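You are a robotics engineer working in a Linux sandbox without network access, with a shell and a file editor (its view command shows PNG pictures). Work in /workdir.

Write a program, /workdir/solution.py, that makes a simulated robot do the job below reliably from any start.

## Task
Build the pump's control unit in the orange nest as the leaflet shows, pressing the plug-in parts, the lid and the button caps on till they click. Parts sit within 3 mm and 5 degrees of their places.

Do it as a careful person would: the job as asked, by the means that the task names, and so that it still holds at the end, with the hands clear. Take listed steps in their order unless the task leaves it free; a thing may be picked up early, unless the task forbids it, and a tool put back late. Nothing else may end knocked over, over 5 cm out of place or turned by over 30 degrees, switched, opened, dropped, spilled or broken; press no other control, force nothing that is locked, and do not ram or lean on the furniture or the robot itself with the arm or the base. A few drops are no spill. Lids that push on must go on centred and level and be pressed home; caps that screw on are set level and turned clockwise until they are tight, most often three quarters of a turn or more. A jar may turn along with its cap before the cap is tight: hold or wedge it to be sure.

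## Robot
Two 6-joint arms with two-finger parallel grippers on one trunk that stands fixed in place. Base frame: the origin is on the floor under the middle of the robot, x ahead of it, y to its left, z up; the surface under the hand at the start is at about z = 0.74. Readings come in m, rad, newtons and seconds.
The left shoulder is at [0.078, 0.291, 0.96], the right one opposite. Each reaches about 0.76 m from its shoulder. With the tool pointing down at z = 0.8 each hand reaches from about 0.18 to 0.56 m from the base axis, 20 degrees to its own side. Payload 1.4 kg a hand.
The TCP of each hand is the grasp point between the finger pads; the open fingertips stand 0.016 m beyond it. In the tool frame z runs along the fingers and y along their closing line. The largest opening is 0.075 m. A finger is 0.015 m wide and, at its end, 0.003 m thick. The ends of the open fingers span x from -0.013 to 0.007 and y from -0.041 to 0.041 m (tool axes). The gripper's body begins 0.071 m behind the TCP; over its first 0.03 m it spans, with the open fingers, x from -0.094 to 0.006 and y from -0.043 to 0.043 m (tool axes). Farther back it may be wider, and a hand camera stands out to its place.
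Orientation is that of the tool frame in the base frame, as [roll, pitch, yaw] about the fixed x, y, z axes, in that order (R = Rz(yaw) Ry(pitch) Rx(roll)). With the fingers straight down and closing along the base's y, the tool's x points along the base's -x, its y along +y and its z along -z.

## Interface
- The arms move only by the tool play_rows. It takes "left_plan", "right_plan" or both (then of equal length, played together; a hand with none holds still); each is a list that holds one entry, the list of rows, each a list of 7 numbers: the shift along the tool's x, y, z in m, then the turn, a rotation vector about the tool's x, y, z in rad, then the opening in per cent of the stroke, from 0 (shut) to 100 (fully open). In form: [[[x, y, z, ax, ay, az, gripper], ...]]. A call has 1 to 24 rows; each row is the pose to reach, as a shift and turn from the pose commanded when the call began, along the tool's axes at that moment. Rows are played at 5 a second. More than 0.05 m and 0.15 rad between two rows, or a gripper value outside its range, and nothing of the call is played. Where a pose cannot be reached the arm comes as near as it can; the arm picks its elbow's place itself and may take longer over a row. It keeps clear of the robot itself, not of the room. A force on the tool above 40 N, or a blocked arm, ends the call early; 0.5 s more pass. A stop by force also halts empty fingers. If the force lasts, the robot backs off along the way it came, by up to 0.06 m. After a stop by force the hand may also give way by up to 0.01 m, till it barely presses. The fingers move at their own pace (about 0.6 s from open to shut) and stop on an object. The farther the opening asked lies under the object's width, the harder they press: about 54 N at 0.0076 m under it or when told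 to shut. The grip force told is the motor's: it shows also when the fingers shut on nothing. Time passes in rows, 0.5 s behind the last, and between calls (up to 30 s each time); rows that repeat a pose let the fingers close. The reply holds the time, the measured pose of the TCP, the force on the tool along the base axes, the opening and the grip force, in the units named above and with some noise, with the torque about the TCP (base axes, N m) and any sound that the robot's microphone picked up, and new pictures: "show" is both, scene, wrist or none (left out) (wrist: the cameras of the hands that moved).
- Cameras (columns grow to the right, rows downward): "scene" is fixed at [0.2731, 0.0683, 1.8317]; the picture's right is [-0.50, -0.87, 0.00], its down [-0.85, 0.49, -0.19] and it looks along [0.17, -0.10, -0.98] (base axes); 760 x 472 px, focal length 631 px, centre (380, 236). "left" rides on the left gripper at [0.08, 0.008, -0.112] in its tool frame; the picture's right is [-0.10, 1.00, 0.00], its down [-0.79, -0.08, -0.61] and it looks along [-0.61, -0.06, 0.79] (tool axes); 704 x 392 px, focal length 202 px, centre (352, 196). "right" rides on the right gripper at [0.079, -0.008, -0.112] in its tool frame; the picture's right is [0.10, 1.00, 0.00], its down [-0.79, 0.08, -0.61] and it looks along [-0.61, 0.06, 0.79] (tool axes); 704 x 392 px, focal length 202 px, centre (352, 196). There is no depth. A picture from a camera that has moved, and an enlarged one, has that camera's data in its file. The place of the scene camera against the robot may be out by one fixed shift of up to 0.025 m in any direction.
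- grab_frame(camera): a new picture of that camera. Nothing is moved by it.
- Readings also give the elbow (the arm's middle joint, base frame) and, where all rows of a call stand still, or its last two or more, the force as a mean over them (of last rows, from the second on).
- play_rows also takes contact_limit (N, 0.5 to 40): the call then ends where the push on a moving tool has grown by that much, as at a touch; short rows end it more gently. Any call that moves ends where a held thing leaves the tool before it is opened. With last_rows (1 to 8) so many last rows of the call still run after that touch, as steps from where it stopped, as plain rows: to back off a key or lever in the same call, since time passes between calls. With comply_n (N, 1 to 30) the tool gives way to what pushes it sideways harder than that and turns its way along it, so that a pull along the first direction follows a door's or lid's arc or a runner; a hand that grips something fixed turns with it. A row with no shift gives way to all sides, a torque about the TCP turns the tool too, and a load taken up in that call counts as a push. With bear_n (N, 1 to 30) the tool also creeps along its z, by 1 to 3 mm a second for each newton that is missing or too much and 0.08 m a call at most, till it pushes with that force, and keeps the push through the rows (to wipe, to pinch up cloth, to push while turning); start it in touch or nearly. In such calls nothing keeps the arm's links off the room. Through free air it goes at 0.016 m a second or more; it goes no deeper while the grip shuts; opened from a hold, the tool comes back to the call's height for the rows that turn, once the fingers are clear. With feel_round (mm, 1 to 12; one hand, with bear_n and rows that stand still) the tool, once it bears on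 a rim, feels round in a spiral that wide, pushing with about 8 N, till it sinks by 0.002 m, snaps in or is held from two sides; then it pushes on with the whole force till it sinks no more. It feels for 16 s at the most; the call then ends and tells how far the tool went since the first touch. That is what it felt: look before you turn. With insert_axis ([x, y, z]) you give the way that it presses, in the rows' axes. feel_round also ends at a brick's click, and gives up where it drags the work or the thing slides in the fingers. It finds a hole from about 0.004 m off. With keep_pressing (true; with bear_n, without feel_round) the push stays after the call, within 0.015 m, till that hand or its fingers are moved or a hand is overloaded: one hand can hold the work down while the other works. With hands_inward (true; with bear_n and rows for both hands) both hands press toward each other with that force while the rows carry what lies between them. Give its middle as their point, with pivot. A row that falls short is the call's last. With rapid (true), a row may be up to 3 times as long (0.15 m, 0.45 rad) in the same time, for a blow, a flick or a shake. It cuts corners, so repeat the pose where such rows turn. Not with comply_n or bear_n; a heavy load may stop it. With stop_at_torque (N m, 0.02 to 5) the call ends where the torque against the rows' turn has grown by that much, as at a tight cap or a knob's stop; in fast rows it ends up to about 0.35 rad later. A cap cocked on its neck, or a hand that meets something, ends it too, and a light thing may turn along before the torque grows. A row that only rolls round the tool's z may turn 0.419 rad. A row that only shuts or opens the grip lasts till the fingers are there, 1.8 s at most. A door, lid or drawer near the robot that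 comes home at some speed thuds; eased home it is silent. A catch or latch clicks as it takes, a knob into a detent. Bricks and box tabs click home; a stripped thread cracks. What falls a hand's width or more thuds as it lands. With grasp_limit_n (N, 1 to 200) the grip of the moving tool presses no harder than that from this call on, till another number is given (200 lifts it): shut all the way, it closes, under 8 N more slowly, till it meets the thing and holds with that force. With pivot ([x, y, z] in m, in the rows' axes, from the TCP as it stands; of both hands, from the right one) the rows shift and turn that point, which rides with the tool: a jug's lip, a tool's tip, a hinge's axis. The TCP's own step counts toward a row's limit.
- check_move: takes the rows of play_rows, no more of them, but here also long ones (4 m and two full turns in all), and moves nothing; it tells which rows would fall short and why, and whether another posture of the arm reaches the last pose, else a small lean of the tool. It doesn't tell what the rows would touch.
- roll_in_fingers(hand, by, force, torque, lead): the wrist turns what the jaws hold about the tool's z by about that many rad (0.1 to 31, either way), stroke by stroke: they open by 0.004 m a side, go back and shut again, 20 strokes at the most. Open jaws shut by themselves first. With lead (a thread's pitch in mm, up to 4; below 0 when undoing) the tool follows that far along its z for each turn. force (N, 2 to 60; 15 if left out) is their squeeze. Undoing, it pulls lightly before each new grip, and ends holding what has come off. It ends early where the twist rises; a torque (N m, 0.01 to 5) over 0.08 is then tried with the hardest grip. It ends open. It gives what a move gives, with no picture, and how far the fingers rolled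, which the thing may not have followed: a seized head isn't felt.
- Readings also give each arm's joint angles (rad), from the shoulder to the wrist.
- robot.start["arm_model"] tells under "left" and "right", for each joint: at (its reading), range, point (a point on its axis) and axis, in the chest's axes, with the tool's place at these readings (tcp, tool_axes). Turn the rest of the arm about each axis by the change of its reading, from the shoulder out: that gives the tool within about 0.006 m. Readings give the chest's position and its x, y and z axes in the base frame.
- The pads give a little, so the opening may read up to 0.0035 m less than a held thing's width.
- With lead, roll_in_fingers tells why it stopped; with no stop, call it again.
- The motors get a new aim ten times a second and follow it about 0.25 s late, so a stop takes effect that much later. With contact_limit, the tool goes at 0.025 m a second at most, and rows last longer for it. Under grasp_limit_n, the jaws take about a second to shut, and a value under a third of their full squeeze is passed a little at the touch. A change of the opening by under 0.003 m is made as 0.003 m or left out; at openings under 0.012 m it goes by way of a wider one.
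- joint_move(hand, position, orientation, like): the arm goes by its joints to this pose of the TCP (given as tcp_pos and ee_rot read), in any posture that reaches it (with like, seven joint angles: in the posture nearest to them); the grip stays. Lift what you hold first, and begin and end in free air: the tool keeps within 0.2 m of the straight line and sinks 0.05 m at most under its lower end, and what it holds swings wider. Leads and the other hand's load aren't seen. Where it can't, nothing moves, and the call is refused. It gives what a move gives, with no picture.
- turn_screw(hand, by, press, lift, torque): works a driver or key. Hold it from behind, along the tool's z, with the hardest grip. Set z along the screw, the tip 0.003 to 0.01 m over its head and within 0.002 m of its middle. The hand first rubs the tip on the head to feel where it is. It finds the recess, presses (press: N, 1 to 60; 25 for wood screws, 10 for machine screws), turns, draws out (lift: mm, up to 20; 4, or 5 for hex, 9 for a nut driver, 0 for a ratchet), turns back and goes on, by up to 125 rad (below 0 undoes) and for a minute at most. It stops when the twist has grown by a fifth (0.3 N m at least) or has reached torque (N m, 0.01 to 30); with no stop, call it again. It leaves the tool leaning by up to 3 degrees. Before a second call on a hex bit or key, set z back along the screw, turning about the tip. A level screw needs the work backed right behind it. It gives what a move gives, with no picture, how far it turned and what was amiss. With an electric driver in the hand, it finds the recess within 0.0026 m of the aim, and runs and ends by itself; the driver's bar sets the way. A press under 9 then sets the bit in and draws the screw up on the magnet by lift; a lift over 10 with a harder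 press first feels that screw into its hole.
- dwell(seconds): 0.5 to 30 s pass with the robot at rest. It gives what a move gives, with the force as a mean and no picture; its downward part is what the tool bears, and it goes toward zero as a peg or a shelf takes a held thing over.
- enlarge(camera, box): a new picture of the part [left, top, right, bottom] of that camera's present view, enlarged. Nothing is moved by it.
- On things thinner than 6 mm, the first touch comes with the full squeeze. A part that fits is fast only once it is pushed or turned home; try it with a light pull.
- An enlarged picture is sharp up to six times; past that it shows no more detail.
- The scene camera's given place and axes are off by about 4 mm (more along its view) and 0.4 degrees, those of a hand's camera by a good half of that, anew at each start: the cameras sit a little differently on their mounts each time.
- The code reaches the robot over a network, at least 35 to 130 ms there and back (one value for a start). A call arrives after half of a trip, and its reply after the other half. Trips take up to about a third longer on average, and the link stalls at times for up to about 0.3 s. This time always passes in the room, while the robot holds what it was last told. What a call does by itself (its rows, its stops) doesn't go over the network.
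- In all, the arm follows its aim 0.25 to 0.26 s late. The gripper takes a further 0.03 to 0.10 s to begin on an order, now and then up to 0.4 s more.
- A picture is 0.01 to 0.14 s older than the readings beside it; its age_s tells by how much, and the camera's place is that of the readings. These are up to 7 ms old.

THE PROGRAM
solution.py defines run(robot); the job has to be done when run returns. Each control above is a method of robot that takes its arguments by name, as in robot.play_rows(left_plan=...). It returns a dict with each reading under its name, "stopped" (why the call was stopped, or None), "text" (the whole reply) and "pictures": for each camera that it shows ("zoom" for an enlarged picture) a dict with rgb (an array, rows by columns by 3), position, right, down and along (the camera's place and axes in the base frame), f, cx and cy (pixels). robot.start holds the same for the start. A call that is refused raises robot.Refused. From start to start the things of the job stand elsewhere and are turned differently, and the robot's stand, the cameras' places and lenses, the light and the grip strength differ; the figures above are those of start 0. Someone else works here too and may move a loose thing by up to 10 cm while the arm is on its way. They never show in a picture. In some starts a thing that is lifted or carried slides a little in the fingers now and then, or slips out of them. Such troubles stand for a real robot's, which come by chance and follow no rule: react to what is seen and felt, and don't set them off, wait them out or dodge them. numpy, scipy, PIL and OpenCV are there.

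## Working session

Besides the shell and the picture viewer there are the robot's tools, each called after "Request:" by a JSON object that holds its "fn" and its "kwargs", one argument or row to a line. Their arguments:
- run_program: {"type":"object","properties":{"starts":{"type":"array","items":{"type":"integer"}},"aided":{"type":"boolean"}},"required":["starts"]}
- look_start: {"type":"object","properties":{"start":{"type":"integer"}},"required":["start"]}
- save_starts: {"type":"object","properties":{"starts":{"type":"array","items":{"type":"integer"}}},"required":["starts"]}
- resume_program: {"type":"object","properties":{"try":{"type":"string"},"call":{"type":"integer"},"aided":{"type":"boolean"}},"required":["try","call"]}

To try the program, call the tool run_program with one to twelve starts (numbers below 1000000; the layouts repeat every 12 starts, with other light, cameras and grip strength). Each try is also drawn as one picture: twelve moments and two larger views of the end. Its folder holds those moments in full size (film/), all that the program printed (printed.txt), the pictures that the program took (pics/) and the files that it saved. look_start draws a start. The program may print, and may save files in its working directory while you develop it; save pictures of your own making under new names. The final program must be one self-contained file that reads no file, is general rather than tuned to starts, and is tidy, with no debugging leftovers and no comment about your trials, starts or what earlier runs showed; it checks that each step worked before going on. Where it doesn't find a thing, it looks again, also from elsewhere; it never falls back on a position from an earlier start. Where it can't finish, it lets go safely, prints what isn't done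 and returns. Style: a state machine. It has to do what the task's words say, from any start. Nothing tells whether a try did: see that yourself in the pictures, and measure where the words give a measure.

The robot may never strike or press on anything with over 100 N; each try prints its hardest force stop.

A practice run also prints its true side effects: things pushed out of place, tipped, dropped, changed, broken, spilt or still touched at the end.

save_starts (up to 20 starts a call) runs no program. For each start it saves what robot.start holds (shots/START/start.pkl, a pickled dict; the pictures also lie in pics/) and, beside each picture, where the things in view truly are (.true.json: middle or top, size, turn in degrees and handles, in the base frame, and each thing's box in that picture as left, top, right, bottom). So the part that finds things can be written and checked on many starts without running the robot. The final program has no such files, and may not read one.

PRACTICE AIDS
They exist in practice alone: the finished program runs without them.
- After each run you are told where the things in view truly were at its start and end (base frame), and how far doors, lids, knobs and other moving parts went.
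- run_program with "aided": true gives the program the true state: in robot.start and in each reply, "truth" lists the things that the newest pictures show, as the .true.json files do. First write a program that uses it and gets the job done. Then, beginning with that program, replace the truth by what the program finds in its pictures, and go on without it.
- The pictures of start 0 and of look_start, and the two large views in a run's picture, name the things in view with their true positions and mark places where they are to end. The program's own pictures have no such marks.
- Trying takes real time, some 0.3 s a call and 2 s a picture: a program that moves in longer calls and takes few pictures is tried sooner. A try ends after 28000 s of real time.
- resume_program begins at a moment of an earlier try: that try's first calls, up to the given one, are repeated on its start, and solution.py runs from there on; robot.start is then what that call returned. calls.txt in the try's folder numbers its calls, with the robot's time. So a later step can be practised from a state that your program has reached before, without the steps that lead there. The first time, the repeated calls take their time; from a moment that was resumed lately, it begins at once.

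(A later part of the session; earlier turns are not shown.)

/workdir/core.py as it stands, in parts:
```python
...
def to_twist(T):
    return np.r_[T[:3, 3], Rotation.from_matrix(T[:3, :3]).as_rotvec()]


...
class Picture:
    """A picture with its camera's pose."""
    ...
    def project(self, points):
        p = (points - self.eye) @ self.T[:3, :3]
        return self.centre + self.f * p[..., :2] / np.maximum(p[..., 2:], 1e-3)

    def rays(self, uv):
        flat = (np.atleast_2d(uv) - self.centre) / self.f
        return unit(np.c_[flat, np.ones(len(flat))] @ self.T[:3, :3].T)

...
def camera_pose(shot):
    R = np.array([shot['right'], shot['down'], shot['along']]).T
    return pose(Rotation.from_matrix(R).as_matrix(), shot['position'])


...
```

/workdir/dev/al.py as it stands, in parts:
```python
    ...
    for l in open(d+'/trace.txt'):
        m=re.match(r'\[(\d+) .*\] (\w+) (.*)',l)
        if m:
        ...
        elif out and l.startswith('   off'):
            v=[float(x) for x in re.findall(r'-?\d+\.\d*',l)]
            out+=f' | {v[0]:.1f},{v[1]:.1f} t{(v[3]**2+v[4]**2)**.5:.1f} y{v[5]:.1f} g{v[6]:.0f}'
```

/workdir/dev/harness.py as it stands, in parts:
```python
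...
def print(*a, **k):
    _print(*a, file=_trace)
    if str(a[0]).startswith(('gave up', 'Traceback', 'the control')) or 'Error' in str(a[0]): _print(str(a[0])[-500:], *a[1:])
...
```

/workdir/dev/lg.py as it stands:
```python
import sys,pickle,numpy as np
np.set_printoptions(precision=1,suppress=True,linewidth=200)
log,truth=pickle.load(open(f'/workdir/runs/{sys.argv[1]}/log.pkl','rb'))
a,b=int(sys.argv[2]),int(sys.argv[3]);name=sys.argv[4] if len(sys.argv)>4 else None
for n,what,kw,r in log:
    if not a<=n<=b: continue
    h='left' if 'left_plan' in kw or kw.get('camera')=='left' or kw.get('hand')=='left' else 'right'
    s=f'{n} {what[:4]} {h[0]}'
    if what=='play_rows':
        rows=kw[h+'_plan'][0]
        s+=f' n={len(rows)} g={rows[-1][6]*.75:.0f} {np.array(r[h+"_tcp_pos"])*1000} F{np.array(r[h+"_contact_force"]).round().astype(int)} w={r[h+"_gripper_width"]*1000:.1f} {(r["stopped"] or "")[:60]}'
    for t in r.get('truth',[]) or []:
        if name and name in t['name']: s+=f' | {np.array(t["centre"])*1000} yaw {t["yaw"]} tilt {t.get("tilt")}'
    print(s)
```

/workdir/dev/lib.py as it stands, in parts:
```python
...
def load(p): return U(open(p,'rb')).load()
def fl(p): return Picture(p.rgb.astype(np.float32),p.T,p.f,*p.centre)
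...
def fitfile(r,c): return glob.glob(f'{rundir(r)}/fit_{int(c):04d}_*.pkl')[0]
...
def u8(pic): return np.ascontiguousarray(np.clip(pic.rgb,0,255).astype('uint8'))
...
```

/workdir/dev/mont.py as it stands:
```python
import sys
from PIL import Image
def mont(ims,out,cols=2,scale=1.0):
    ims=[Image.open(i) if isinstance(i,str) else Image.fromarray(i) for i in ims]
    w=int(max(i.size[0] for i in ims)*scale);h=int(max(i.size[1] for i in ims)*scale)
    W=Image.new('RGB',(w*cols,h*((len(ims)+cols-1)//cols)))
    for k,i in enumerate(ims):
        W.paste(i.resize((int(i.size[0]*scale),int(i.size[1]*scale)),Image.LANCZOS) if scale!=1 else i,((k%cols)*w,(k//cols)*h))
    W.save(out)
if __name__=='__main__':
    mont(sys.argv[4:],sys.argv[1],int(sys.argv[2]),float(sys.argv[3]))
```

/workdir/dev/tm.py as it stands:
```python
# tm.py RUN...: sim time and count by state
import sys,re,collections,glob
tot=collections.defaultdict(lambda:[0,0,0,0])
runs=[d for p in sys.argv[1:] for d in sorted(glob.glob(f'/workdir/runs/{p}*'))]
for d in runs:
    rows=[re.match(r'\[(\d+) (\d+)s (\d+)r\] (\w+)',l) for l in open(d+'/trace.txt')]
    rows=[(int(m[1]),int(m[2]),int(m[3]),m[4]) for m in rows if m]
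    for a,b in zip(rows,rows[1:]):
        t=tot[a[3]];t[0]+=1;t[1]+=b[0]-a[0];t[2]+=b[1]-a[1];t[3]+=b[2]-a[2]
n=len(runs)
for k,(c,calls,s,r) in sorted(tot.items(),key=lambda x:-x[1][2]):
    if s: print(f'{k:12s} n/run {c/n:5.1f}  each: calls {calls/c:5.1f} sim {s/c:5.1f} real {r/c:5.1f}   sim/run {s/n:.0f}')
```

Request:
{"fn": "run_program", "kwargs": {
  "starts": [24,25,26,27,28,29,30,31,32,33,34,35],
  "aided": true
}}

```text
start 24: the program ran to its end; ended at 1525 s after 779 calls; force stops 0; side effects: none; picture: runs/024_start24/film.png
truly, at the start (base frame, m): black case middle [0.447, 0.318, 0.75], turned -103.0 degrees; heat sink middle [0.634, 0.463, 0.756], turned 100.0 degrees; circuit board middle [0.631, 0.285, 0.754], turned -40.0 degrees; capacitor middle [0.387, 0.016, 0.75], turned -155.0 degrees; relay middle [0.475, -0.042, 0.746], turned -124.0 degrees; fuse carrier middle [0.74, -0.192, 0.746], turned 107.0 degrees; number display middle [0.419, -0.114, 0.749], turned 140.0 degrees; blue lid middle [0.607, -0.128, 0.763], turned 64.0 degrees; red button cap middle [0.33, 0.02, 0.746], turned -21.0 degrees; yellow button cap middle [0.638, 0.036, 0.746], turned 165.0 degrees; white button cap middle [0.425, -0.252, 0.746], turned -120.0 degrees; white button cap middle [0.446, -0.311, 0.746], turned -106.0 degrees
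truly, at the end (base frame, m): black case middle [0.519, 0.099, 0.758], turned -90.0 degrees; heat sink middle [0.519, 0.151, 0.768], turned -90.0 degrees; circuit board middle [0.519, 0.089, 0.771], turned -90.0 degrees; fuse carrier middle [0.299, -0.076, 0.749], turned -151.0 degrees; number display middle [0.547, 0.101, 0.776], turned 90.0 degrees; blue lid middle [0.528, 0.099, 0.785], turned -90.0 degrees; red button cap middle [0.499, 0.144, 0.804], turned -109.0 degrees; yellow button cap middle [0.499, 0.114, 0.804], turned -173.0 degrees; white button cap middle [0.5, 0.084, 0.804], turned -52.0 degrees; white button cap middle [0.5, 0.054, 0.804], turned -76.0 degrees
gave up: too many plans for the fuse carrier
the control unit is built

start 25: the program ran to its end; ended at 1783 s after 908 calls; force stops 0; side effects: none; picture: runs/024_start25/film.png
truly, at the start (base frame, m): black case middle [0.549, 0.215, 0.75], turned -170.0 degrees; heat sink middle [0.674, 0.196, 0.756], turned -16.0 degrees; circuit board middle [0.578, 0.409, 0.754], turned -115.0 degrees; capacitor middle [0.382, 0.187, 0.75], turned -39.0 degrees; relay middle [0.38, -0.017, 0.746], turned -121.0 degrees; fuse carrier middle [0.574, -0.42, 0.746], turned -159.0 degrees; number display middle [0.329, -0.338, 0.749], turned 9.0 degrees; blue lid middle [0.618, -0.184, 0.763], turned 42.0 degrees; red button cap middle [0.332, 0.022, 0.746], turned -146.0 degrees; yellow button cap middle [0.327, -0.088, 0.746], turned 179.0 degrees; white button cap middle [0.401, -0.106, 0.746], turned -23.0 degrees; white button cap middle [0.511, -0.408, 0.746], turned -164.0 degrees
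truly, at the end (base frame, m): black case middle [0.52, 0.049, 0.758], turned -90.0 degrees; circuit board middle [0.52, 0.039, 0.771], turned -90.0 degrees; number display middle [0.548, 0.051, 0.776], turned -90.0 degrees; blue lid middle [0.529, 0.049, 0.785], turned -90.0 degrees; red button cap middle [0.5, 0.094, 0.804], turned -90.0 degrees; yellow button cap middle [0.5, 0.064, 0.804], turned -174.0 degrees; white button cap middle [0.401, -0.106, 0.746], turned -23.0 degrees; white button cap middle [0.5, 0.004, 0.804], turned -131.0 degrees
gave up: too many plans for the first white cap
the control unit is built

start 26: the program ran to its end; ended at 1507 s after 784 calls; force stops 0; side effects: none; picture: runs/024_start26/film.png
truly, at the start (base frame, m): black case middle [0.371, 0.178, 0.75], turned 32.0 degrees; heat sink middle [0.604, 0.142, 0.756], turned 25.0 degrees; circuit board middle [0.568, 0.247, 0.754], turned -165.0 degrees; capacitor middle [0.306, -0.282, 0.75], turned 76.0 degrees; relay middle [0.361, -0.397, 0.746], turned 145.0 degrees; fuse carrier middle [0.439, -0.438, 0.746], turned -12.0 degrees; number display middle [0.239, -0.108, 0.749], turned -114.0 degrees; blue lid middle [0.584, -0.218, 0.763], turned 105.0 degrees; red button cap middle [0.607, -0.456, 0.746], turned -14.0 degrees; yellow button cap middle [0.456, -0.261, 0.746], turned 115.0 degrees; white button cap middle [0.262, -0.201, 0.746], turned -171.0 degrees; white button cap middle [0.342, -0.138, 0.746], turned 176.0 degrees
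truly, at the end (base frame, m): black case middle [0.519, -0.001, 0.758], turned -90.0 degrees; circuit board middle [0.519, -0.011, 0.771], turned -90.0 degrees; capacitor middle [0.492, -0.045, 0.774], turned 128.0 degrees; relay middle [0.485, 0.013, 0.771], turned -91.0 degrees; fuse carrier middle [0.531, -0.047, 0.768], turned 90.0 degrees; number display middle [0.239, -0.108, 0.749], turned -114.0 degrees; blue lid middle [0.528, -0.001, 0.785], turned -90.0 degrees; red button cap middle [0.5, 0.045, 0.804], turned 38.0 degrees; yellow button cap middle [0.499, 0.015, 0.804], turned 136.0 degrees; white button cap middle [0.499, -0.015, 0.804], turned -173.0 degrees; white button cap middle [0.499, -0.045, 0.804], turned -31.0 degrees
gave up: too many plans for the display
the control unit is built

start 27: the program ran to its end; ended at 1942 s after 1029 calls; force stops 0; side effects: none; picture: runs/024_start27/film.png
truly, at the start (base frame, m): black case middle [0.29, 0.307, 0.75], turned -119.0 degrees; heat sink middle [0.477, 0.483, 0.756], turned 155.0 degrees; circuit board middle [0.569, 0.283, 0.754], turned 19.0 degrees; capacitor middle [0.632, -0.285, 0.75], turned -42.0 degrees; relay middle [0.475, -0.034, 0.746], turned 90.0 degrees; fuse carrier middle [0.438, -0.117, 0.746], turned 101.0 degrees; number display middle [0.35, -0.125, 0.749], turned -70.0 degrees; blue lid middle [0.608, -0.159, 0.763], turned -88.0 degrees; red button cap middle [0.405, 0.037, 0.746], turned -48.0 degrees; yellow button cap middle [0.467, -0.226, 0.746], turned -51.0 degrees; white button cap middle [0.591, -0.411, 0.746], turned -83.0 degrees; white button cap middle [0.518, -0.258, 0.746], turned 23.0 degrees
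truly, at the end (base frame, m): black case middle [0.519, 0.1, 0.758], turned -90.0 degrees; number display middle [0.547, 0.102, 0.776], turned 91.0 degrees; blue lid middle [0.528, 0.1, 0.785], turned -90.0 degrees; red button cap middle [0.495, 0.158, 0.805], turned 1.0 degrees; yellow button cap middle [0.499, 0.115, 0.804], turned -47.0 degrees; white button cap middle [0.506, 0.099, 0.805], turned 178.0 degrees; white button cap middle [0.499, 0.055, 0.805], turned 8.0 degrees
gave up: too many surveys for the red cap
gave up: too many surveys for the first white cap
gave up: too many pushes for the second white cap

start 28: the program ran to its end; ended at 1768 s after 935 calls; force stops 0; side effects: none; picture: runs/024_start28/film.png
truly, at the start (base frame, m): black case middle [0.313, 0.242, 0.75], turned 16.0 degrees; heat sink middle [0.606, 0.239, 0.756], turned 101.0 degrees; circuit board middle [0.629, 0.467, 0.754], turned 95.0 degrees; capacitor middle [0.646, 0.102, 0.75], turned -117.0 degrees; relay middle [0.518, -0.284, 0.746], turned 47.0 degrees; fuse carrier middle [0.354, -0.149, 0.746], turned 55.0 degrees; number display middle [0.409, -0.018, 0.749], turned -68.0 degrees; blue lid middle [0.558, -0.066, 0.763], turned 18.0 degrees; red button cap middle [0.292, -0.01, 0.746], turned 137.0 degrees; yellow button cap middle [0.496, -0.384, 0.746], turned -41.0 degrees; white button cap middle [0.735, -0.16, 0.746], turned 19.0 degrees; white button cap middle [0.497, -0.239, 0.746], turned 20.0 degrees
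truly, at the end (base frame, m): black case middle [0.52, 0.1, 0.758], turned -90.0 degrees; circuit board middle [0.519, 0.09, 0.771], turned -90.0 degrees; number display middle [0.548, 0.102, 0.776], turned 89.0 degrees; blue lid middle [0.529, 0.1, 0.785], turned -90.0 degrees; red button cap middle [0.5, 0.145, 0.804], turned 46.0 degrees; yellow button cap middle [0.5, 0.115, 0.804], turned -120.0 degrees; white button cap middle [0.5, 0.055, 0.804], turned -8.0 degrees; white button cap middle [0.5, 0.085, 0.804], turned -106.0 degrees
the control unit is built

start 29: the program ran to its end; ended at 1603 s after 831 calls; force stops 0; side effects: none; picture: runs/024_start29/film.png
truly, at the start (base frame, m): black case middle [0.485, 0.345, 0.75], turned 168.0 degrees; heat sink middle [0.422, 0.526, 0.756], turned -145.0 degrees; circuit board middle [0.68, 0.417, 0.754], turned 141.0 degrees; capacitor middle [0.425, 0.113, 0.75], turned -40.0 degrees; relay middle [0.445, 0.221, 0.746], turned 117.0 degrees; fuse carrier middle [0.439, 0.172, 0.746], turned -154.0 degrees; number display middle [0.525, -0.04, 0.749], turned 82.0 degrees; blue lid middle [0.656, -0.074, 0.763], turned 102.0 degrees; red button cap middle [0.442, -0.119, 0.746], turned -63.0 degrees; yellow button cap middle [0.456, -0.009, 0.746], turned 18.0 degrees; white button cap middle [0.344, -0.01, 0.746], turned 46.0 degrees; white button cap middle [0.361, 0.039, 0.746], turned -175.0 degrees
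truly, at the end (base frame, m): black case middle [0.571, 0.15, 0.758], turned -90.0 degrees; circuit board middle [0.571, 0.139, 0.771], turned -90.0 degrees; number display middle [0.599, 0.152, 0.776], turned -90.0 degrees; blue lid middle [0.583, 0.148, 0.79], turned -91.0 degrees; red button cap middle [0.442, -0.119, 0.746], turned -63.0 degrees; yellow button cap middle [0.456, -0.009, 0.746], turned 18.0 degrees; white button cap middle [0.344, -0.01, 0.746], turned 46.0 degrees; white button cap middle [0.361, 0.039, 0.746], turned -175.0 degrees; leaflet middle [0.867, 0.103, 0.873], turned -89.0 degrees
gave up: too many surveys for the lid

start 30: the program ran to its end; ended at 1934 s after 1042 calls; force stops 0; side effects: none; picture: runs/024_start30/film.png
truly, at the start (base frame, m): black case middle [0.389, 0.128, 0.75], turned -90.0 degrees; heat sink middle [0.636, 0.168, 0.756], turned -37.0 degrees; circuit board middle [0.417, 0.311, 0.754], turned 92.0 degrees; capacitor middle [0.4, -0.212, 0.75], turned 158.0 degrees; relay middle [0.272, -0.147, 0.746], turned -78.0 degrees; fuse carrier middle [0.314, -0.298, 0.746], turned -95.0 degrees; number display middle [0.371, -0.062, 0.749], turned 85.0 degrees; blue lid middle [0.567, -0.269, 0.763], turned -41.0 degrees; red button cap middle [0.639, -0.076, 0.746], turned 81.0 degrees; yellow button cap middle [0.413, -0.424, 0.746], turned -145.0 degrees; white button cap middle [0.533, -0.387, 0.746], turned -179.0 degrees; white button cap middle [0.597, -0.456, 0.746], turned 150.0 degrees
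truly, at the end (base frame, m): black case middle [0.521, -0.05, 0.758], turned -90.0 degrees; circuit board middle [0.52, -0.06, 0.771], turned -90.0 degrees; relay middle [0.225, -0.193, 0.746], turned -82.0 degrees; number display middle [0.548, -0.047, 0.776], turned 90.0 degrees; blue lid middle [0.533, -0.048, 0.79], turned -89.0 degrees; red button cap middle [0.639, -0.076, 0.746], turned 81.0 degrees; yellow button cap middle [0.413, -0.424, 0.746], turned -145.0 degrees; white button cap middle [0.533, -0.387, 0.746], turned -179.0 degrees; white button cap middle [0.597, -0.456, 0.746], turned 150.0 degrees; leaflet middle [0.83, -0.135, 0.873], turned -89.0 degrees
gave up: too many plans for the relay
gave up: too many surveys for the lid

start 31: the program ran to its end; ended at 1682 s after 874 calls; force stops 0; side effects: none; picture: runs/024_start31/film.png
truly, at the start (base frame, m): black case middle [0.497, 0.311, 0.75], turned 96.0 degrees; heat sink middle [0.301, 0.311, 0.756], turned 91.0 degrees; circuit board middle [0.624, 0.289, 0.754], turned 0.0 degrees; capacitor middle [0.311, -0.112, 0.75], turned -100.0 degrees; relay middle [0.449, -0.224, 0.746], turned 165.0 degrees; fuse carrier middle [0.632, 0.062, 0.746], turned 67.0 degrees; number display middle [0.693, -0.021, 0.749], turned 49.0 degrees; blue lid middle [0.579, -0.097, 0.763], turned -113.0 degrees; red button cap middle [0.522, -0.229, 0.746], turned -72.0 degrees; yellow button cap middle [0.583, -0.296, 0.746], turned -58.0 degrees; white button cap middle [0.365, 0.105, 0.746], turned 120.0 degrees; white button cap middle [0.449, -0.078, 0.746], turned 34.0 degrees
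truly, at the end (base frame, m): black case middle [0.52, 0.1, 0.758], turned -90.0 degrees; heat sink middle [0.52, 0.153, 0.768], turned -90.0 degrees; circuit board middle [0.52, 0.09, 0.771], turned -90.0 degrees; number display middle [0.548, 0.103, 0.776], turned -90.0 degrees; blue lid middle [0.529, 0.1, 0.785], turned -89.0 degrees; red button cap middle [0.5, 0.145, 0.804], turned -72.0 degrees; yellow button cap middle [0.5, 0.115, 0.804], turned 16.0 degrees; white button cap middle [0.5, 0.085, 0.804], turned -134.0 degrees; white button cap middle [0.5, 0.055, 0.804], turned 25.0 degrees
the control unit is built

start 32: the program ran to its end; ended at 1692 s after 888 calls; force stops 0; side effects: none; picture: runs/024_start32/film.png
truly, at the start (base frame, m): black case middle [0.412, 0.295, 0.75], turned -25.0 degrees; heat sink middle [0.537, 0.438, 0.756], turned 140.0 degrees; circuit board middle [0.661, 0.224, 0.754], turned 15.0 degrees; capacitor middle [0.397, -0.113, 0.75], turned 143.0 degrees; relay middle [0.399, -0.023, 0.746], turned 44.0 degrees; fuse carrier middle [0.371, -0.247, 0.746], turned 122.0 degrees; number display middle [0.69, -0.335, 0.749], turned 149.0 degrees; blue lid middle [0.595, -0.152, 0.763], turned 173.0 degrees; red button cap middle [0.454, -0.352, 0.746], turned 93.0 degrees; yellow button cap middle [0.537, -0.407, 0.746], turned 90.0 degrees; white button cap middle [0.319, -0.23, 0.746], turned 63.0 degrees; white button cap middle [0.46, -0.09, 0.746], turned -110.0 degrees
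truly, at the end (base frame, m): black case middle [0.571, 0.05, 0.758], turned -90.0 degrees; circuit board middle [0.571, 0.04, 0.771], turned -90.0 degrees; number display middle [0.599, 0.052, 0.776], turned -90.0 degrees; blue lid middle [0.585, 0.05, 0.79], turned -90.0 degrees; red button cap middle [0.454, -0.352, 0.746], turned 93.0 degrees; yellow button cap middle [0.537, -0.407, 0.746], turned 90.0 degrees; white button cap middle [0.319, -0.23, 0.746], turned 63.0 degrees; white button cap middle [0.46, -0.09, 0.746], turned -110.0 degrees; leaflet middle [0.853, -0.048, 0.873], turned -92.0 degrees
gave up: too many surveys for the lid

start 33: the program ran to its end; ended at 1930 s after 1016 calls; force stops 0; side effects: none; picture: runs/024_start33/film.png
truly, at the start (base frame, m): black case middle [0.457, 0.551, 0.75], turned 80.0 degrees; heat sink middle [0.285, 0.307, 0.756], turned -34.0 degrees; circuit board middle [0.607, 0.391, 0.754], turned 83.0 degrees; capacitor middle [0.438, 0.265, 0.75], turned -99.0 degrees; relay middle [0.498, -0.304, 0.746], turned -123.0 degrees; fuse carrier middle [0.252, -0.145, 0.746], turned -73.0 degrees; number display middle [0.656, -0.126, 0.749], turned 97.0 degrees; blue lid middle [0.555, -0.068, 0.763], turned 95.0 degrees; red button cap middle [0.435, -0.127, 0.746], turned -32.0 degrees; yellow button cap middle [0.73, -0.163, 0.746], turned -20.0 degrees; white button cap middle [0.53, -0.219, 0.746], turned -4.0 degrees; white button cap middle [0.649, 0.092, 0.746], turned 85.0 degrees
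truly, at the end (base frame, m): black case middle [0.52, 0.15, 0.758], turned -90.0 degrees; fuse carrier middle [0.252, -0.145, 0.746], turned -73.0 degrees; number display middle [0.548, 0.153, 0.776], turned -89.0 degrees; blue lid middle [0.529, 0.15, 0.785], turned -90.0 degrees; red button cap middle [0.5, 0.195, 0.804], turned -63.0 degrees; yellow button cap middle [0.525, 0.177, 0.803], turned -14.0 degrees; white button cap middle [0.5, 0.135, 0.804], turned -2.0 degrees; white button cap middle [0.5, 0.105, 0.804], turned 7.0 degrees
gave up: too many plans for the fuse carrier
gave up: too many surveys for the yellow cap
the control unit is built

start 34: the program ran to its end; ended at 1840 s after 957 calls; force stops 0; side effects: none; picture: runs/024_start34/film.png
truly, at the start (base frame, m): black case middle [0.273, 0.223, 0.75], turned -58.0 degrees; heat sink middle [0.625, 0.314, 0.756], turned 114.0 degrees; circuit board middle [0.477, 0.449, 0.754], turned -172.0 degrees; capacitor middle [0.682, 0.116, 0.75], turned -162.0 degrees; relay middle [0.254, 0.014, 0.746], turned 167.0 degrees; fuse carrier middle [0.361, -0.1, 0.746], turned -77.0 degrees; number display middle [0.4, -0.042, 0.749], turned 8.0 degrees; blue lid middle [0.628, -0.172, 0.763], turned 99.0 degrees; red button cap middle [0.457, -0.154, 0.746], turned -152.0 degrees; yellow button cap middle [0.557, -0.377, 0.746], turned 148.0 degrees; white button cap middle [0.504, -0.074, 0.746], turned 106.0 degrees; white button cap middle [0.639, 0.036, 0.746], turned 42.0 degrees
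truly, at the end (base frame, m): black case middle [0.52, 0.1, 0.758], turned -90.0 degrees; number display middle [0.548, 0.103, 0.776], turned -90.0 degrees; blue lid middle [0.529, 0.1, 0.785], turned -89.0 degrees; red button cap middle [0.5, 0.145, 0.804], turned -124.0 degrees; yellow button cap middle [0.5, 0.115, 0.804], turned -33.0 degrees; white button cap middle [0.5, 0.099, 0.805], turned 179.0 degrees; white button cap middle [0.514, 0.054, 0.803], turned -21.0 degrees
gave up: too many surveys for the first white cap
gave up: too many surveys for the second white cap
the control unit is built

start 35: the program ran to its end; ended at 1724 s after 904 calls; force stops 0; side effects: none; picture: runs/024_start35/film.png
truly, at the start (base frame, m): black case middle [0.527, 0.455, 0.75], turned -52.0 degrees; heat sink middle [0.61, 0.317, 0.756], turned -8.0 degrees; circuit board middle [0.65, 0.115, 0.754], turned -98.0 degrees; capacitor middle [0.364, 0.148, 0.75], turned 91.0 degrees; relay middle [0.343, 0.014, 0.746], turned 51.0 degrees; fuse carrier middle [0.559, -0.231, 0.746], turned 128.0 degrees; number display middle [0.411, -0.037, 0.749], turned 118.0 degrees; blue lid middle [0.626, -0.04, 0.763], turned -87.0 degrees; red button cap middle [0.405, 0.052, 0.746], turned 90.0 degrees; yellow button cap middle [0.455, -0.185, 0.746], turned -147.0 degrees; white button cap middle [0.672, -0.148, 0.746], turned 144.0 degrees; white button cap middle [0.404, -0.107, 0.746], turned 97.0 degrees
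truly, at the end (base frame, m): black case middle [0.52, 0.15, 0.758], turned -90.0 degrees; number display middle [0.548, 0.152, 0.776], turned -90.0 degrees; blue lid middle [0.529, 0.15, 0.785], turned -90.0 degrees; red button cap middle [0.5, 0.195, 0.804], turned -20.0 degrees; yellow button cap middle [0.5, 0.165, 0.804], turned -126.0 degrees; white button cap middle [0.5, 0.105, 0.804], turned 0.0 degrees; white button cap middle [0.5, 0.139, 0.807], turned 147.0 degrees
gave up: too many surveys for the first white cap
the control unit is built
```

```bash
cd /workdir; python3 dev/tm.py 024 | head -12; for s in 24 25 26 30 33; do n=$(grep -n "too many plans" runs/024_start$s/trace.txt | head -1 | cut -d: -f1); echo "== $s"; sed -n "$((n-17)),$((n-1))p" runs/024_start$s/trace.txt | grep -v choose | cut -c1-170; done
```

```text
pick         n/run  33.1  each: calls   7.8 sim  16.5 real  14.7   sim/run 547
align        n/run  13.3  each: calls  14.2 sim  24.0 real  37.0   sim/run 320
set_down     n/run   9.8  each: calls   7.2 sim  13.9 real  14.5   sim/run 135
carry        n/run  22.5  each: calls   3.1 sim   6.0 real   9.2   sim/run 134
survey       n/run   4.8  each: calls  12.7 sim  22.2 real  25.3   sim/run 107
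calibrate    n/run   1.0  each: calls  45.5 sim 103.7 real 118.1   sim/run 104
insert       n/run  12.4  each: calls   4.0 sim   8.3 real  14.4   sim/run 103
look         n/run  26.2  each: calls   2.1 sim   3.8 real   5.3   sim/run 98
press        n/run  10.7  each: calls   4.0 sim   7.8 real   9.8   sim/run 83
push_home    n/run   0.7  each: calls  25.6 sim  50.5 real  44.9   sim/run 34
look_for_top n/run   2.8  each: calls   3.6 sim   7.5 real   7.0   sim/run 21
check        n/run  11.3  each: calls   2.0 sim   1.8 real   2.8   sim/run 20
== 24
[390 788s 1000r] plan fuse carrier
      left w=24 [296 -67 757] tilt 50 q [-53  36 132 -37 -18 -16] -> bench up=0.0 [370 306 761] tilt -40 q [ 26  49 109  42 -37  54]
[390 788s 1002r] pick fuse carrier
      fit 395 find_again/brown=0.90
[395 802s 1013r] plan fuse carrier
      right w=24 [ 305 -103  757] tilt 50 q [ 20  29 134  10  52  82] -> bench up=0.0 [298 -74 761] tilt -40 q [ 63  59  86  62 -26  38]
[395 802s 1014r] pick fuse carrier
      fit 400 find_again/brown=0.85
[400 816s 1026r] plan fuse carrier
      left w=24 [296 -67 757] tilt 50 q [-53  36 132 -37 -18 -16] -> bench up=0.0 [370 306 761] tilt -40 q [ 26  49 109  42 -37  54]
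[400 816s 1027r] pick fuse carrier
      fit 405 find_again/brown=0.90
[405 829s 1037r] plan fuse carrier
== 25
[853 1677s 2133r] plan first white cap
      left w=16 [ 400 -109  759] tilt -5 q [-45  65  55  56  -5 111] -> SEAT [500  33 816] tilt -5 q [-26  59  54  64  -5  98]
[853 1677s 2133r] pick first white cap
      fit 855 find_again/white=0.85
[855 1681s 2136r] plan first white cap
      left w=16 [ 400 -108  759] tilt -5 q [-45  67  51  58  -5 104] -> SEAT [500  33 816] tilt -5 q [-26  59  54  64  -5  98]
[855 1681s 2137r] pick first white cap
      fit 857 find_again/white=0.86
[857 1683s 2139r] plan first white cap
      left w=16 [ 400 -109  759] tilt -5 q [-45  67  52  58  -5 105] -> SEAT [500  33 816] tilt -5 q [-26  59  54  64  -5  98]
[857 1683s 2139r] pick first white cap
      fit 859 find_again/white=0.86
[859 1685s 2141r] plan first white cap
== 26
[547 1054s 1354r] pick display
      fit 549 find_again/black=0.01
[549 1059s 1358r] lost display
[551 1063s 1362r] look display
      fit 553 recognise/black=0.83
[553 1065s 1366r] plan display
      right w=40 [ 222 -100  758] tilt 37 q [ 65  21 141  18 -35 -91] -> bench up=1.0 [317   3 776] tilt -40 q [ 67  63  74  65 -33  54]
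[553 1065s 1367r] pick display
      fit 555 find_again/black=0.01
[555 1070s 1371r] lost display
[557 1074s 1375r] look display
      fit 559 recognise/black=0.83
[559 1076s 1378r] plan display
== 30
[614 1157s 1514r] pick relay
      fit 616 find_again/orange=0.00
[616 1162s 1518r] lost relay
[618 1165s 1521r] look relay
      fit 620 recognise/orange=0.59
[620 1169s 1525r] plan relay
      left w=22 [ 213 -195  758] tilt 45 q [-83  71  47  63  48  89] -> bench up=1.0 [323  52 764] tilt -45 q [-66  60  87  57  43 -57]
[620 1169s 1527r] pick relay
      fit 622 find_again/orange=0.00
[622 1174s 1532r] lost relay
[624 1177s 1535r] look relay
      fit 626 recognise/orange=0.57
[626 1181s 1539r] plan relay
== 33
[534 1018s 1251r] look_for_top fuse carrier
      fit 536 find_again/brown=0.65
      fit 539 find_again/brown=0.65
[539 1028s 1261r] plan fuse carrier
      left w=24 [ 241 -151  758] tilt 45 q [-79  65  59  62  46  95] -> bench up=1.0 [360 322 762] tilt -45 q [ 29  53 105  49 -37  49]
[539 1028s 1262r] pick fuse carrier
      fit 542 find_again/brown=0.00
[542 1036s 1268r] lost fuse carrier
[544 1040s 1271r] look fuse carrier
      fit 546 recognise/brown=0.61
[546 1042s 1275r] look_for_top fuse carrier
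      fit 548 find_again/brown=0.64
      fit 551 find_again/brown=0.66
[551 1053s 1284r] plan fuse carrier
```

```bash
cd /workdir/dev; python3 lib.py 024_start26 549 024_start30 616 024_start33 542 024_start24 395 400 024_start25 855; python3 lg.py 024_start26 547 549 display; python3 lg.py 024_start30 614 616 relay
```

```text
547 enla r | [ 239. -108.  749.] yaw -114.0 tilt 77
548 play r n=9 g=75 [ 218.4 -101.2  822. ] F[2 0 2] w=74.9  | [ 239. -108.  749.] yaw -114.0 tilt 77
549 enla r | [ 239. -108.  749.] yaw -114.0 tilt 77
614 enla l | [ 225. -193.  746.] yaw -82.0 tilt 90
615 play l n=15 g=75 [ 223.5 -183.7  834.9] F[0 4 0] w=75.0  | [ 225. -193.  746.] yaw -82.0 tilt 90
616 enla l | [ 225. -193.  746.] yaw -82.0 tilt 90
```

View /workdir/v/o.png

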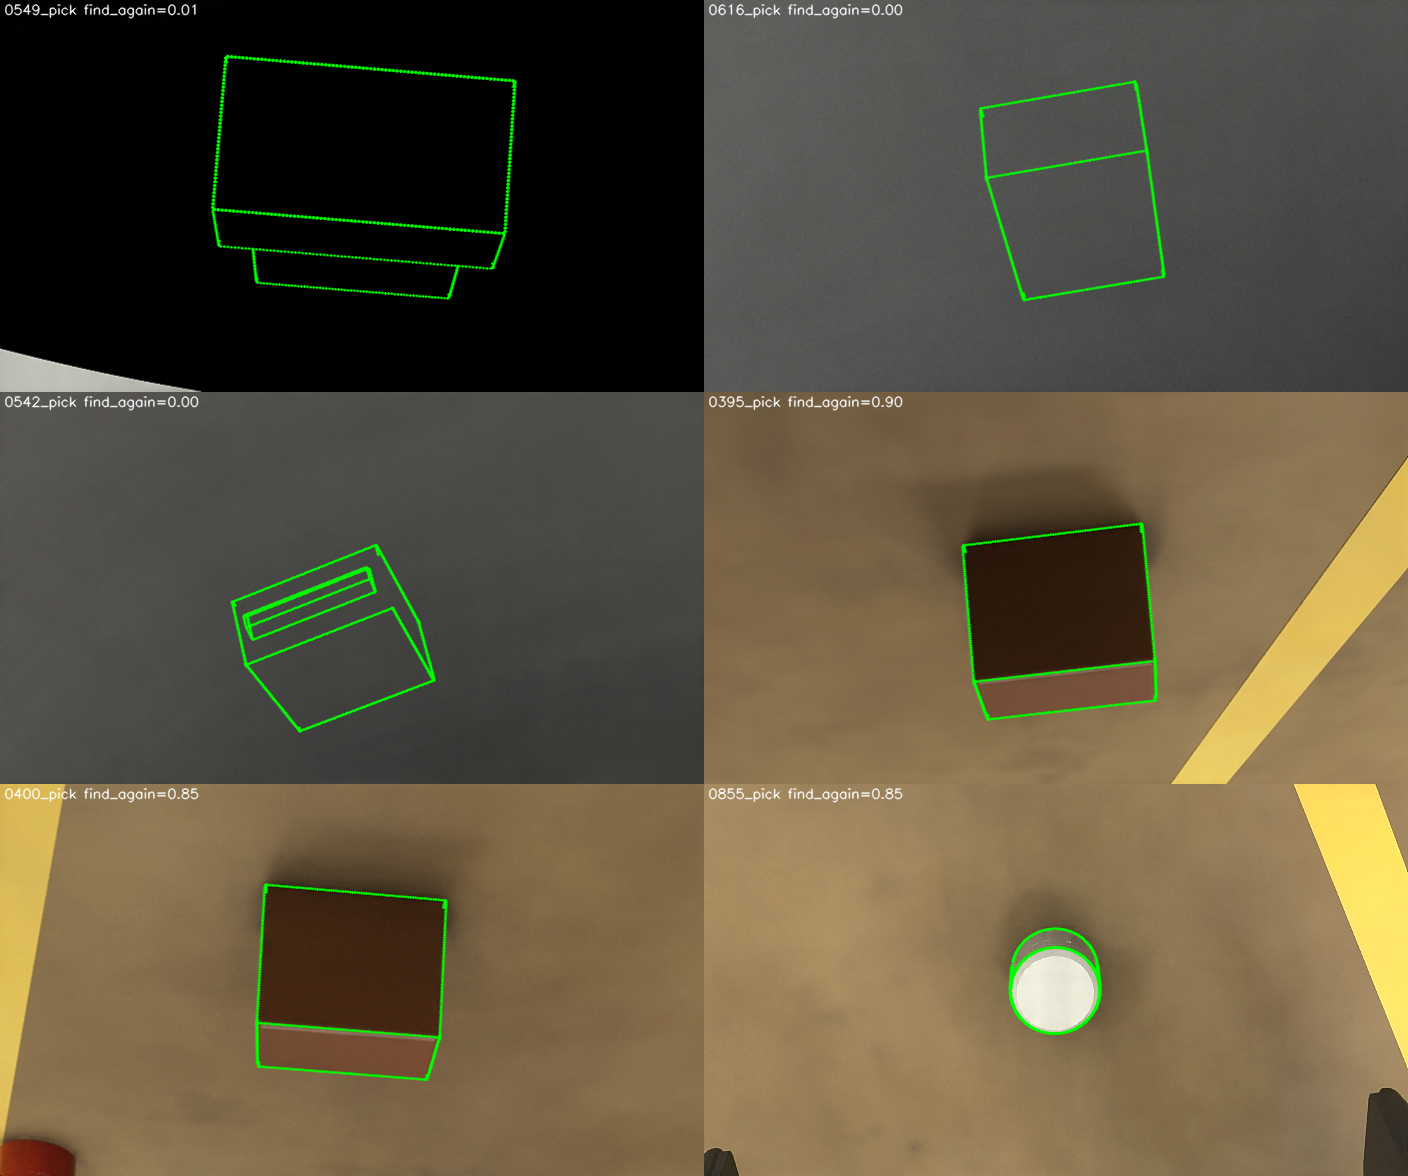

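```bash
cd /workdir/dev; python3 - <<'E'
from lib import *
for r,c in (('024_start26',549),('024_start30',616),('024_start33',542),('024_start24',395),('024_start24',400)):
    p,fs=load(fitfile(r,c));T=max(fs,key=lambda f:f[6][1])[6][0]
    print(r,c,'eye',p.eye*1000,'part',T[:3,3]*1000,np.degrees(to_twist(T)[3:]))
E
ls ../runs/024_start26/film | head -20; python3 -c "
import pickle;s=pickle.load(open('/workdir/shots/0/start.pkl','rb'));print([k for k in s]);print(str(s['arm_model'])[:600])"
```

```text
024_start26 549 eye [ 98.92 -48.4  870.51] part [ 248.27 -108.63  745.75] [ 49.79 -74.13 -92.31]
024_start30 616 eye [  90.36 -186.34  883.34] part [ 235.01 -191.28  746.51] [ 70.11 -67.98 -67.98]
024_start33 542 eye [ 100.06 -142.64  878.41] part [ 270.58 -149.11  746.  ] [ 74.21 -60.98 -60.98]
024_start24 395 eye [263.23  69.42 834.41] part [301.05 -88.   761.71] [  25.7  -177.75    1.16]
024_start24 400 eye [ 349.01 -227.76  833.04] part [299.98 -82.06 757.89] [-177.    -25.61   -0.54]
00_0s.png
01_46s.png
02_104s.png
03_162s.png
04_236s.png
05_368s.png
06_512s.png
07_778s.png
08_913s.png
09_1070s.png
10_1316s.png
11_1507s.png
['stopped', 'text', 'clock', 'left_tcp_pos', 'left_ee_rot', 'left_contact_force', 'left_wrist_torque', 'left_gripper_width', 'left_gripper_force', 'left_joint angles', 'left_elbow', 'right_tcp_pos', 'right_ee_rot', 'right_contact_force', 'right_wrist_torque', 'right_gripper_width', 'right_gripper_force', 'right_joint angles', 'right_elbow', 'chest position', 'chest axes', 'pictures', 'arm_model']
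{'left': {'at': [0.45675, 0.14102, 0.0, 1.49034, 1.50535, 1.56259, 0.45413], 'range': [[-2.58309, 3.01942], [-1.53589, 2.05949], [0.0, 0.0], [0.03491, 3.05433], [-1.53589, 1.53589], [0.03491, 3.10669], [-2.05949, 2.05949]], 'point': [[0.06, 0.3, -0.0409], [0.0779, 0.2912, 0.0], [0.0779, 0.2912, 0.0], [0.1112, 0.2748, 0.2614], [0.334, 0.1653, 0.3065], [0.3697, 0.1478, 0.2327], [0.3343, 0.1648, 0.1972]], 'axis': [[0.0, 0.0, -1.0], [0.4411, 0.8975, 0.0], [0.0, 0.0, 0.0], [0.4411, 0.8975, 0.0], [0.4411, 0.8975, 0.0], [0.8974, -0.4411, 0.005], [-0.0008, 0.0095, 1.0]], 'slides': [False, False, False
```

View /workdir/runs/024_start28/film.png

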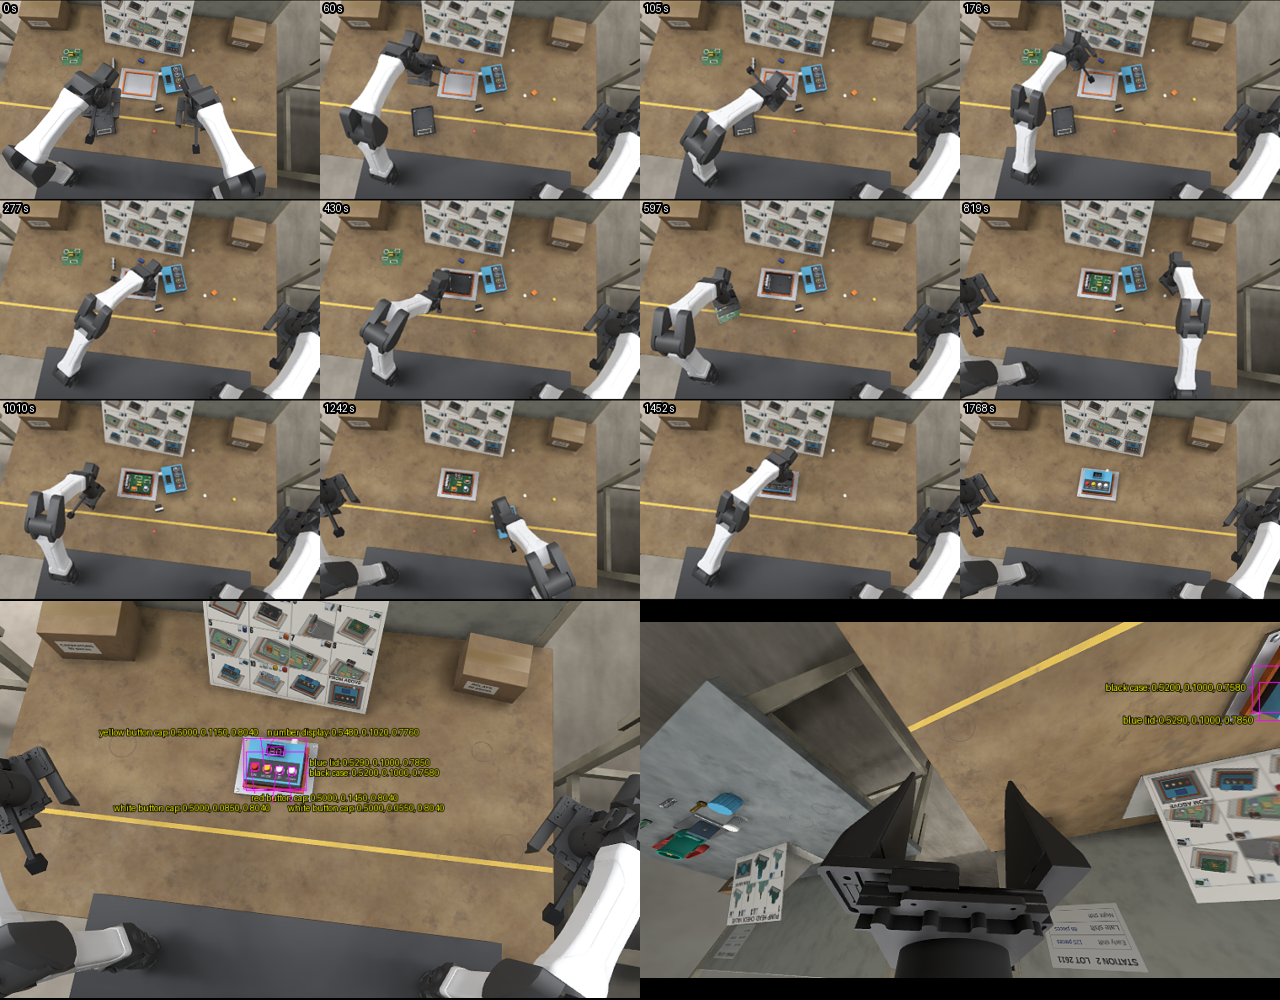

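```bash
cd /workdir/dev; python3 - <<'E'
from lib import *
s=pickle.load(open('/workdir/shots/2/start.pkl','rb'));sh=s['pictures']['scene']
sc=Picture(sh['rgb'].astype('float32'),camera_pose(sh),sh['f'],sh['cx'],sh['cy'])
p,f=load('/workdir/runs/022_start14/wide_0121.pkl')
for uv in ((585,0),(480,232),(640,0),(518,238),(570,10),(470,225)):
    r=p.rays(np.array(uv,float))[0];print(uv,[ (z,round(float((p.eye+r*(z-p.eye[2])/r[2])[0]),3)) for z in (0.74,0.8,0.85,0.87,0.9)])
ims=[]
for pic in (sc,fl(p)):
    im=u8(pic)
    for x,z,c in ((0.16,0.87,(255,0,0)),(0.16,0.74,(0,255,0)),(0.12,0.87,(0,255,255))):
        for u in pic.project(np.array([(x,y,z) for y in np.arange(-.5,.51,.05)])): cv2.circle(im,tuple(u.astype(int)),2,c,-1)
    ims.append(im[-392:,:704])
mont(ims,'/workdir/v/o.png',2,1.0)
E
```

```text
(585, 0) [(0.74, 0.131), (0.8, 0.165), (0.85, 0.193), (0.87, 0.204), (0.9, 0.221)]
(480, 232) [(0.74, 0.11), (0.8, 0.147), (0.85, 0.179), (0.87, 0.191), (0.9, 0.21)]
(640, 0) [(0.74, 0.077), (0.8, 0.12), (0.85, 0.156), (0.87, 0.17), (0.9, 0.192)]
(518, 238) [(0.74, 0.043), (0.8, 0.092), (0.85, 0.132), (0.87, 0.149), (0.9, 0.173)]
(570, 10) [(0.74, 0.141), (0.8, 0.174), (0.85, 0.2), (0.87, 0.211), (0.9, 0.227)]
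(470, 225) [(0.74, 0.133), (0.8, 0.166), (0.85, 0.194), (0.87, 0.205), (0.9, 0.222)]
```

View /workdir/v/o.png

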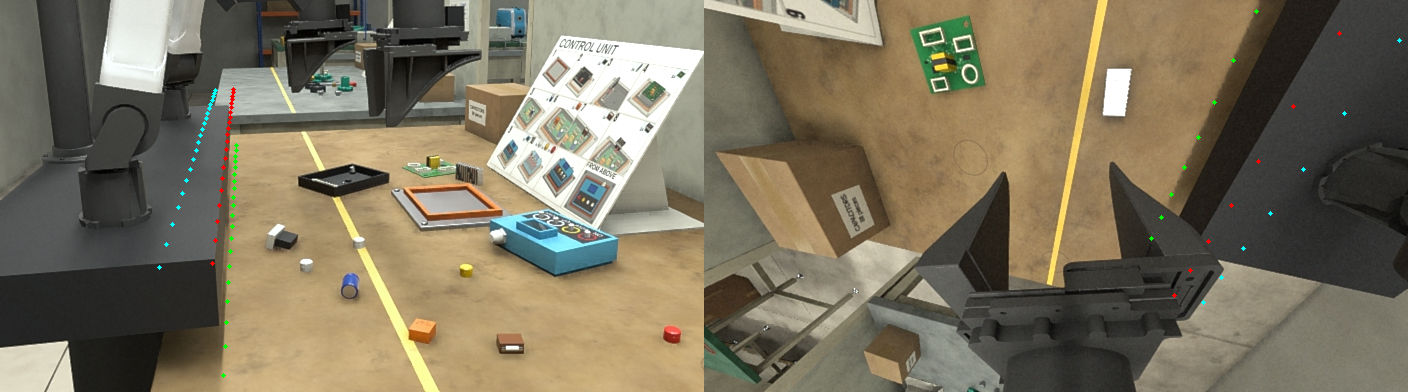

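```bash
cd /workdir; cat > dev/seg.py <<'E'
# seg.py RUN part [maxlines]: compact trace from the part's last carry on
import sys,re,glob
for d in [x for p in sys.argv[2:] for x in sorted(glob.glob(f'/workdir/runs/{p}*'))]:
    name=sys.argv[1];on=False;out=[];cur=''
    for l in open(d+'/trace.txt'):
        m=re.match(r'\[(\d+) .*\] (\w+) (.*)',l)
        if m:
            mine=name in m[3];cur=m[2]
            if mine and cur=='align': on=True
            if on and (not mine or cur in('lost','survey')): out.append(cur);break
            if on and cur not in('choose',): out.append(f'{m[1]} {cur}')
            continue
        if not on:
            if '-> SEAT' in l: plan=re.sub(r' +',' ',l.split('w=')[0].strip()[0]+l.split('w=')[1][:2]+' '+l.split('tilt')[2].strip())
            continue
        v=[float(x) for x in re.findall(r'-?\d+\.\d*',l)]
        w=l.split()[0]
        if w=='off': last=f'off({v[0]:.1f},{v[1]:.1f} t{v[3]:.1f},{v[4]:.1f} y{v[5]:.1f})'
        if w=='lowered': out.append(last);out.append(f'low({v[0]:.1f},{v[1]:.1f},{v[2]:.1f})')
        if w in('seen','borne'): out.append(f'{w}({v[0]:.1f},{v[1]:.1f},{v[2]:.1f} t{v[3]:.0f},{v[4]:.0f})')
        if w=='pressed' and 'True' in l: out.append('SNAP'+l.split()[1])
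        if ': check' in l: out.append(f'({v[0]:.1f},{v[1]:.1f},{v[2]:.1f} s{v[6]:.2f})')
        if 'stopped' in l and w=='>': out.append('STOP:'+l.split('):')[1][:22])
    if out: print(d[-2:],plan,' '.join(out)[:int(__import__('os').environ.get('W',420))])
E
python3 dev/seg.py lid 024
```

```text
24 l30 -10 q [-15 60 54 63 -12 102] 569 align 576 insert off(-0.1,-0.8 t0.3,0.7 y-0.1) low(-0.2,0.0,1.2) SNAP19 borne(-2.0,-0.8,-5.2 t0,1) 580 press 583 check (0.1,0.2,0.2 s0.78) plan
25 l30 -15 q [-19 62 50 61 -14 108] 703 align 721 insert off(-0.4,0.3 t-0.8,0.3 y0.1) low(0.4,-0.3,1.2) SNAP19 borne(-2.5,0.2,-4.5 t-1,1) 725 press 728 check (0.1,1.0,0.3 s0.80) plan
26 r48 30 q [ 34 59 55 41 -14 -32] 593 align 598 insert off(0.2,-0.2 t-0.2,0.4 y0.2) low(1.1,0.0,0.1) SNAP19 borne(1.8,-1.8,-5.7 t-1,0) 602 press 605 check (-1.0,-1.0,0.0 s0.80) plan
27 l30 -5 q [-16 58 56 61 -6 108] 522 align 537 insert off(-0.1,0.7 t-0.2,0.1 y0.3) low(0.5,-1.2,0.7) SNAP19 borne(-1.9,-0.1,-5.8 t-1,1) 541 press 544 check (-0.2,0.1,-0.2 s0.72) plan
28 l30 -10 q [-15 59 55 61 -10 101] 671 align 675 insert off(0.0,0.6 t-0.0,0.7 y-0.1) low(1.0,-1.3,1.7) SNAP19 borne(0.5,-2.5,-3.7 t-1,1) 679 press 682 check (0.3,0.2,-0.3 s0.76) plan
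29 l48 25 q [-16 59 54 44 7 13] 634 align 647 insert off(0.2,0.8 t-0.7,-0.2 y0.0) low(2.4,4.0,6.8) borne(0.6,2.2,3.8 t-1,0) seen(0.4,2.9,3.5 t-0,0) 655 align 701 insert off(-0.2,1.2 t0.3,0.4 y0.1) low(0.7,5.0,6.2) borne(-1.0,1.1,1.9 t-0,0) seen(-1.0,2.3,1.3 t1,0) 708 press 713 check (-0.5,0.5,7.7 s0.20) lost
30 r48 20 q [ 28 59 51 49 -8 -29] 884 align 895 insert off(-0.5,0.7 t0.5,0.2 y-0.0) low(-1.4,2.3,6.1) borne(-1.2,2.0,1.6 t0,0) seen(-2.0,2.5,1.9 t0,1) 901 press 906 check (-1.1,1.6,5.3 s0.26) lost
31 l30 -10 q [-15 61 52 65 -10 102] 529 align 545 insert off(1.0,-0.0 t-1.5,0.4 y0.6) low(4.7,4.7,15.6) borne(-2.6,5.8,2.0 t-1,-0) seen(0.8,5.8,5.8 t-1,0) 552 align 587 insert off(0.8,0.6 t0.3,-0.2 y0.3) low(1.9,-1.7,0.5) SNAP13 borne(0.5,-1.8,-4.1 t-0,0) 590 press 593 check (0.6,0.0,0.2 s0.79) plan
32 l48 30 q [-28 63 46 42 14 24] 707 align 727 insert off(5.2,6.8 t-2.9,-1.2 y-0.2) low(7.2,13.8,19.0) borne(8.0,14.2,9.4 t-2,0) seen(6.4,10.3,21.4 t-9,2) 734 align 735 carry 738 align 767 insert off(-2.1,4.7 t1.5,-1.3 y-0.7) low(-0.0,5.9,5.6) STOP: the arm was blocked;  borne(2.3,6.1,1.0 t1,1) seen(2.4,5.1,2.4 t-1,1) 774 press STOP: the arm was blocked;  STOP: the arm was blocked;  779 check (-1.1,-0.1,7.8 s0.21) lost
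33 l30 -5 q [-11 59 53 66 -4 98] 670 align 682 insert off(0.5,-0.8 t-0.4,-0.8 y0.1) low(2.2,-1.0,2.9) SNAP19 borne(-0.6,-0.9,-2.9 t-0,1) 686 press 689 check (0.2,0.2,0.1 s0.70) plan
34 l30 -15 q [-12 62 51 66 -17 106] 505 align 526 insert off(0.3,0.1 t0.8,0.4 y-0.0) low(0.8,-0.4,1.4) SNAP13 borne(-1.9,0.5,-3.5 t0,1) 529 press 532 check (0.7,-0.2,-0.1 s0.76) plan
35 l30 -5 q [-11 60 53 67 -4 103] 601 align 605 insert off(0.8,-0.1 t-0.2,0.4 y0.1) low(0.2,0.5,1.3) SNAP19 borne(-1.5,0.5,-3.6 t-1,1) 609 press 612 check (0.7,1.1,-0.0 s0.69) plan
```

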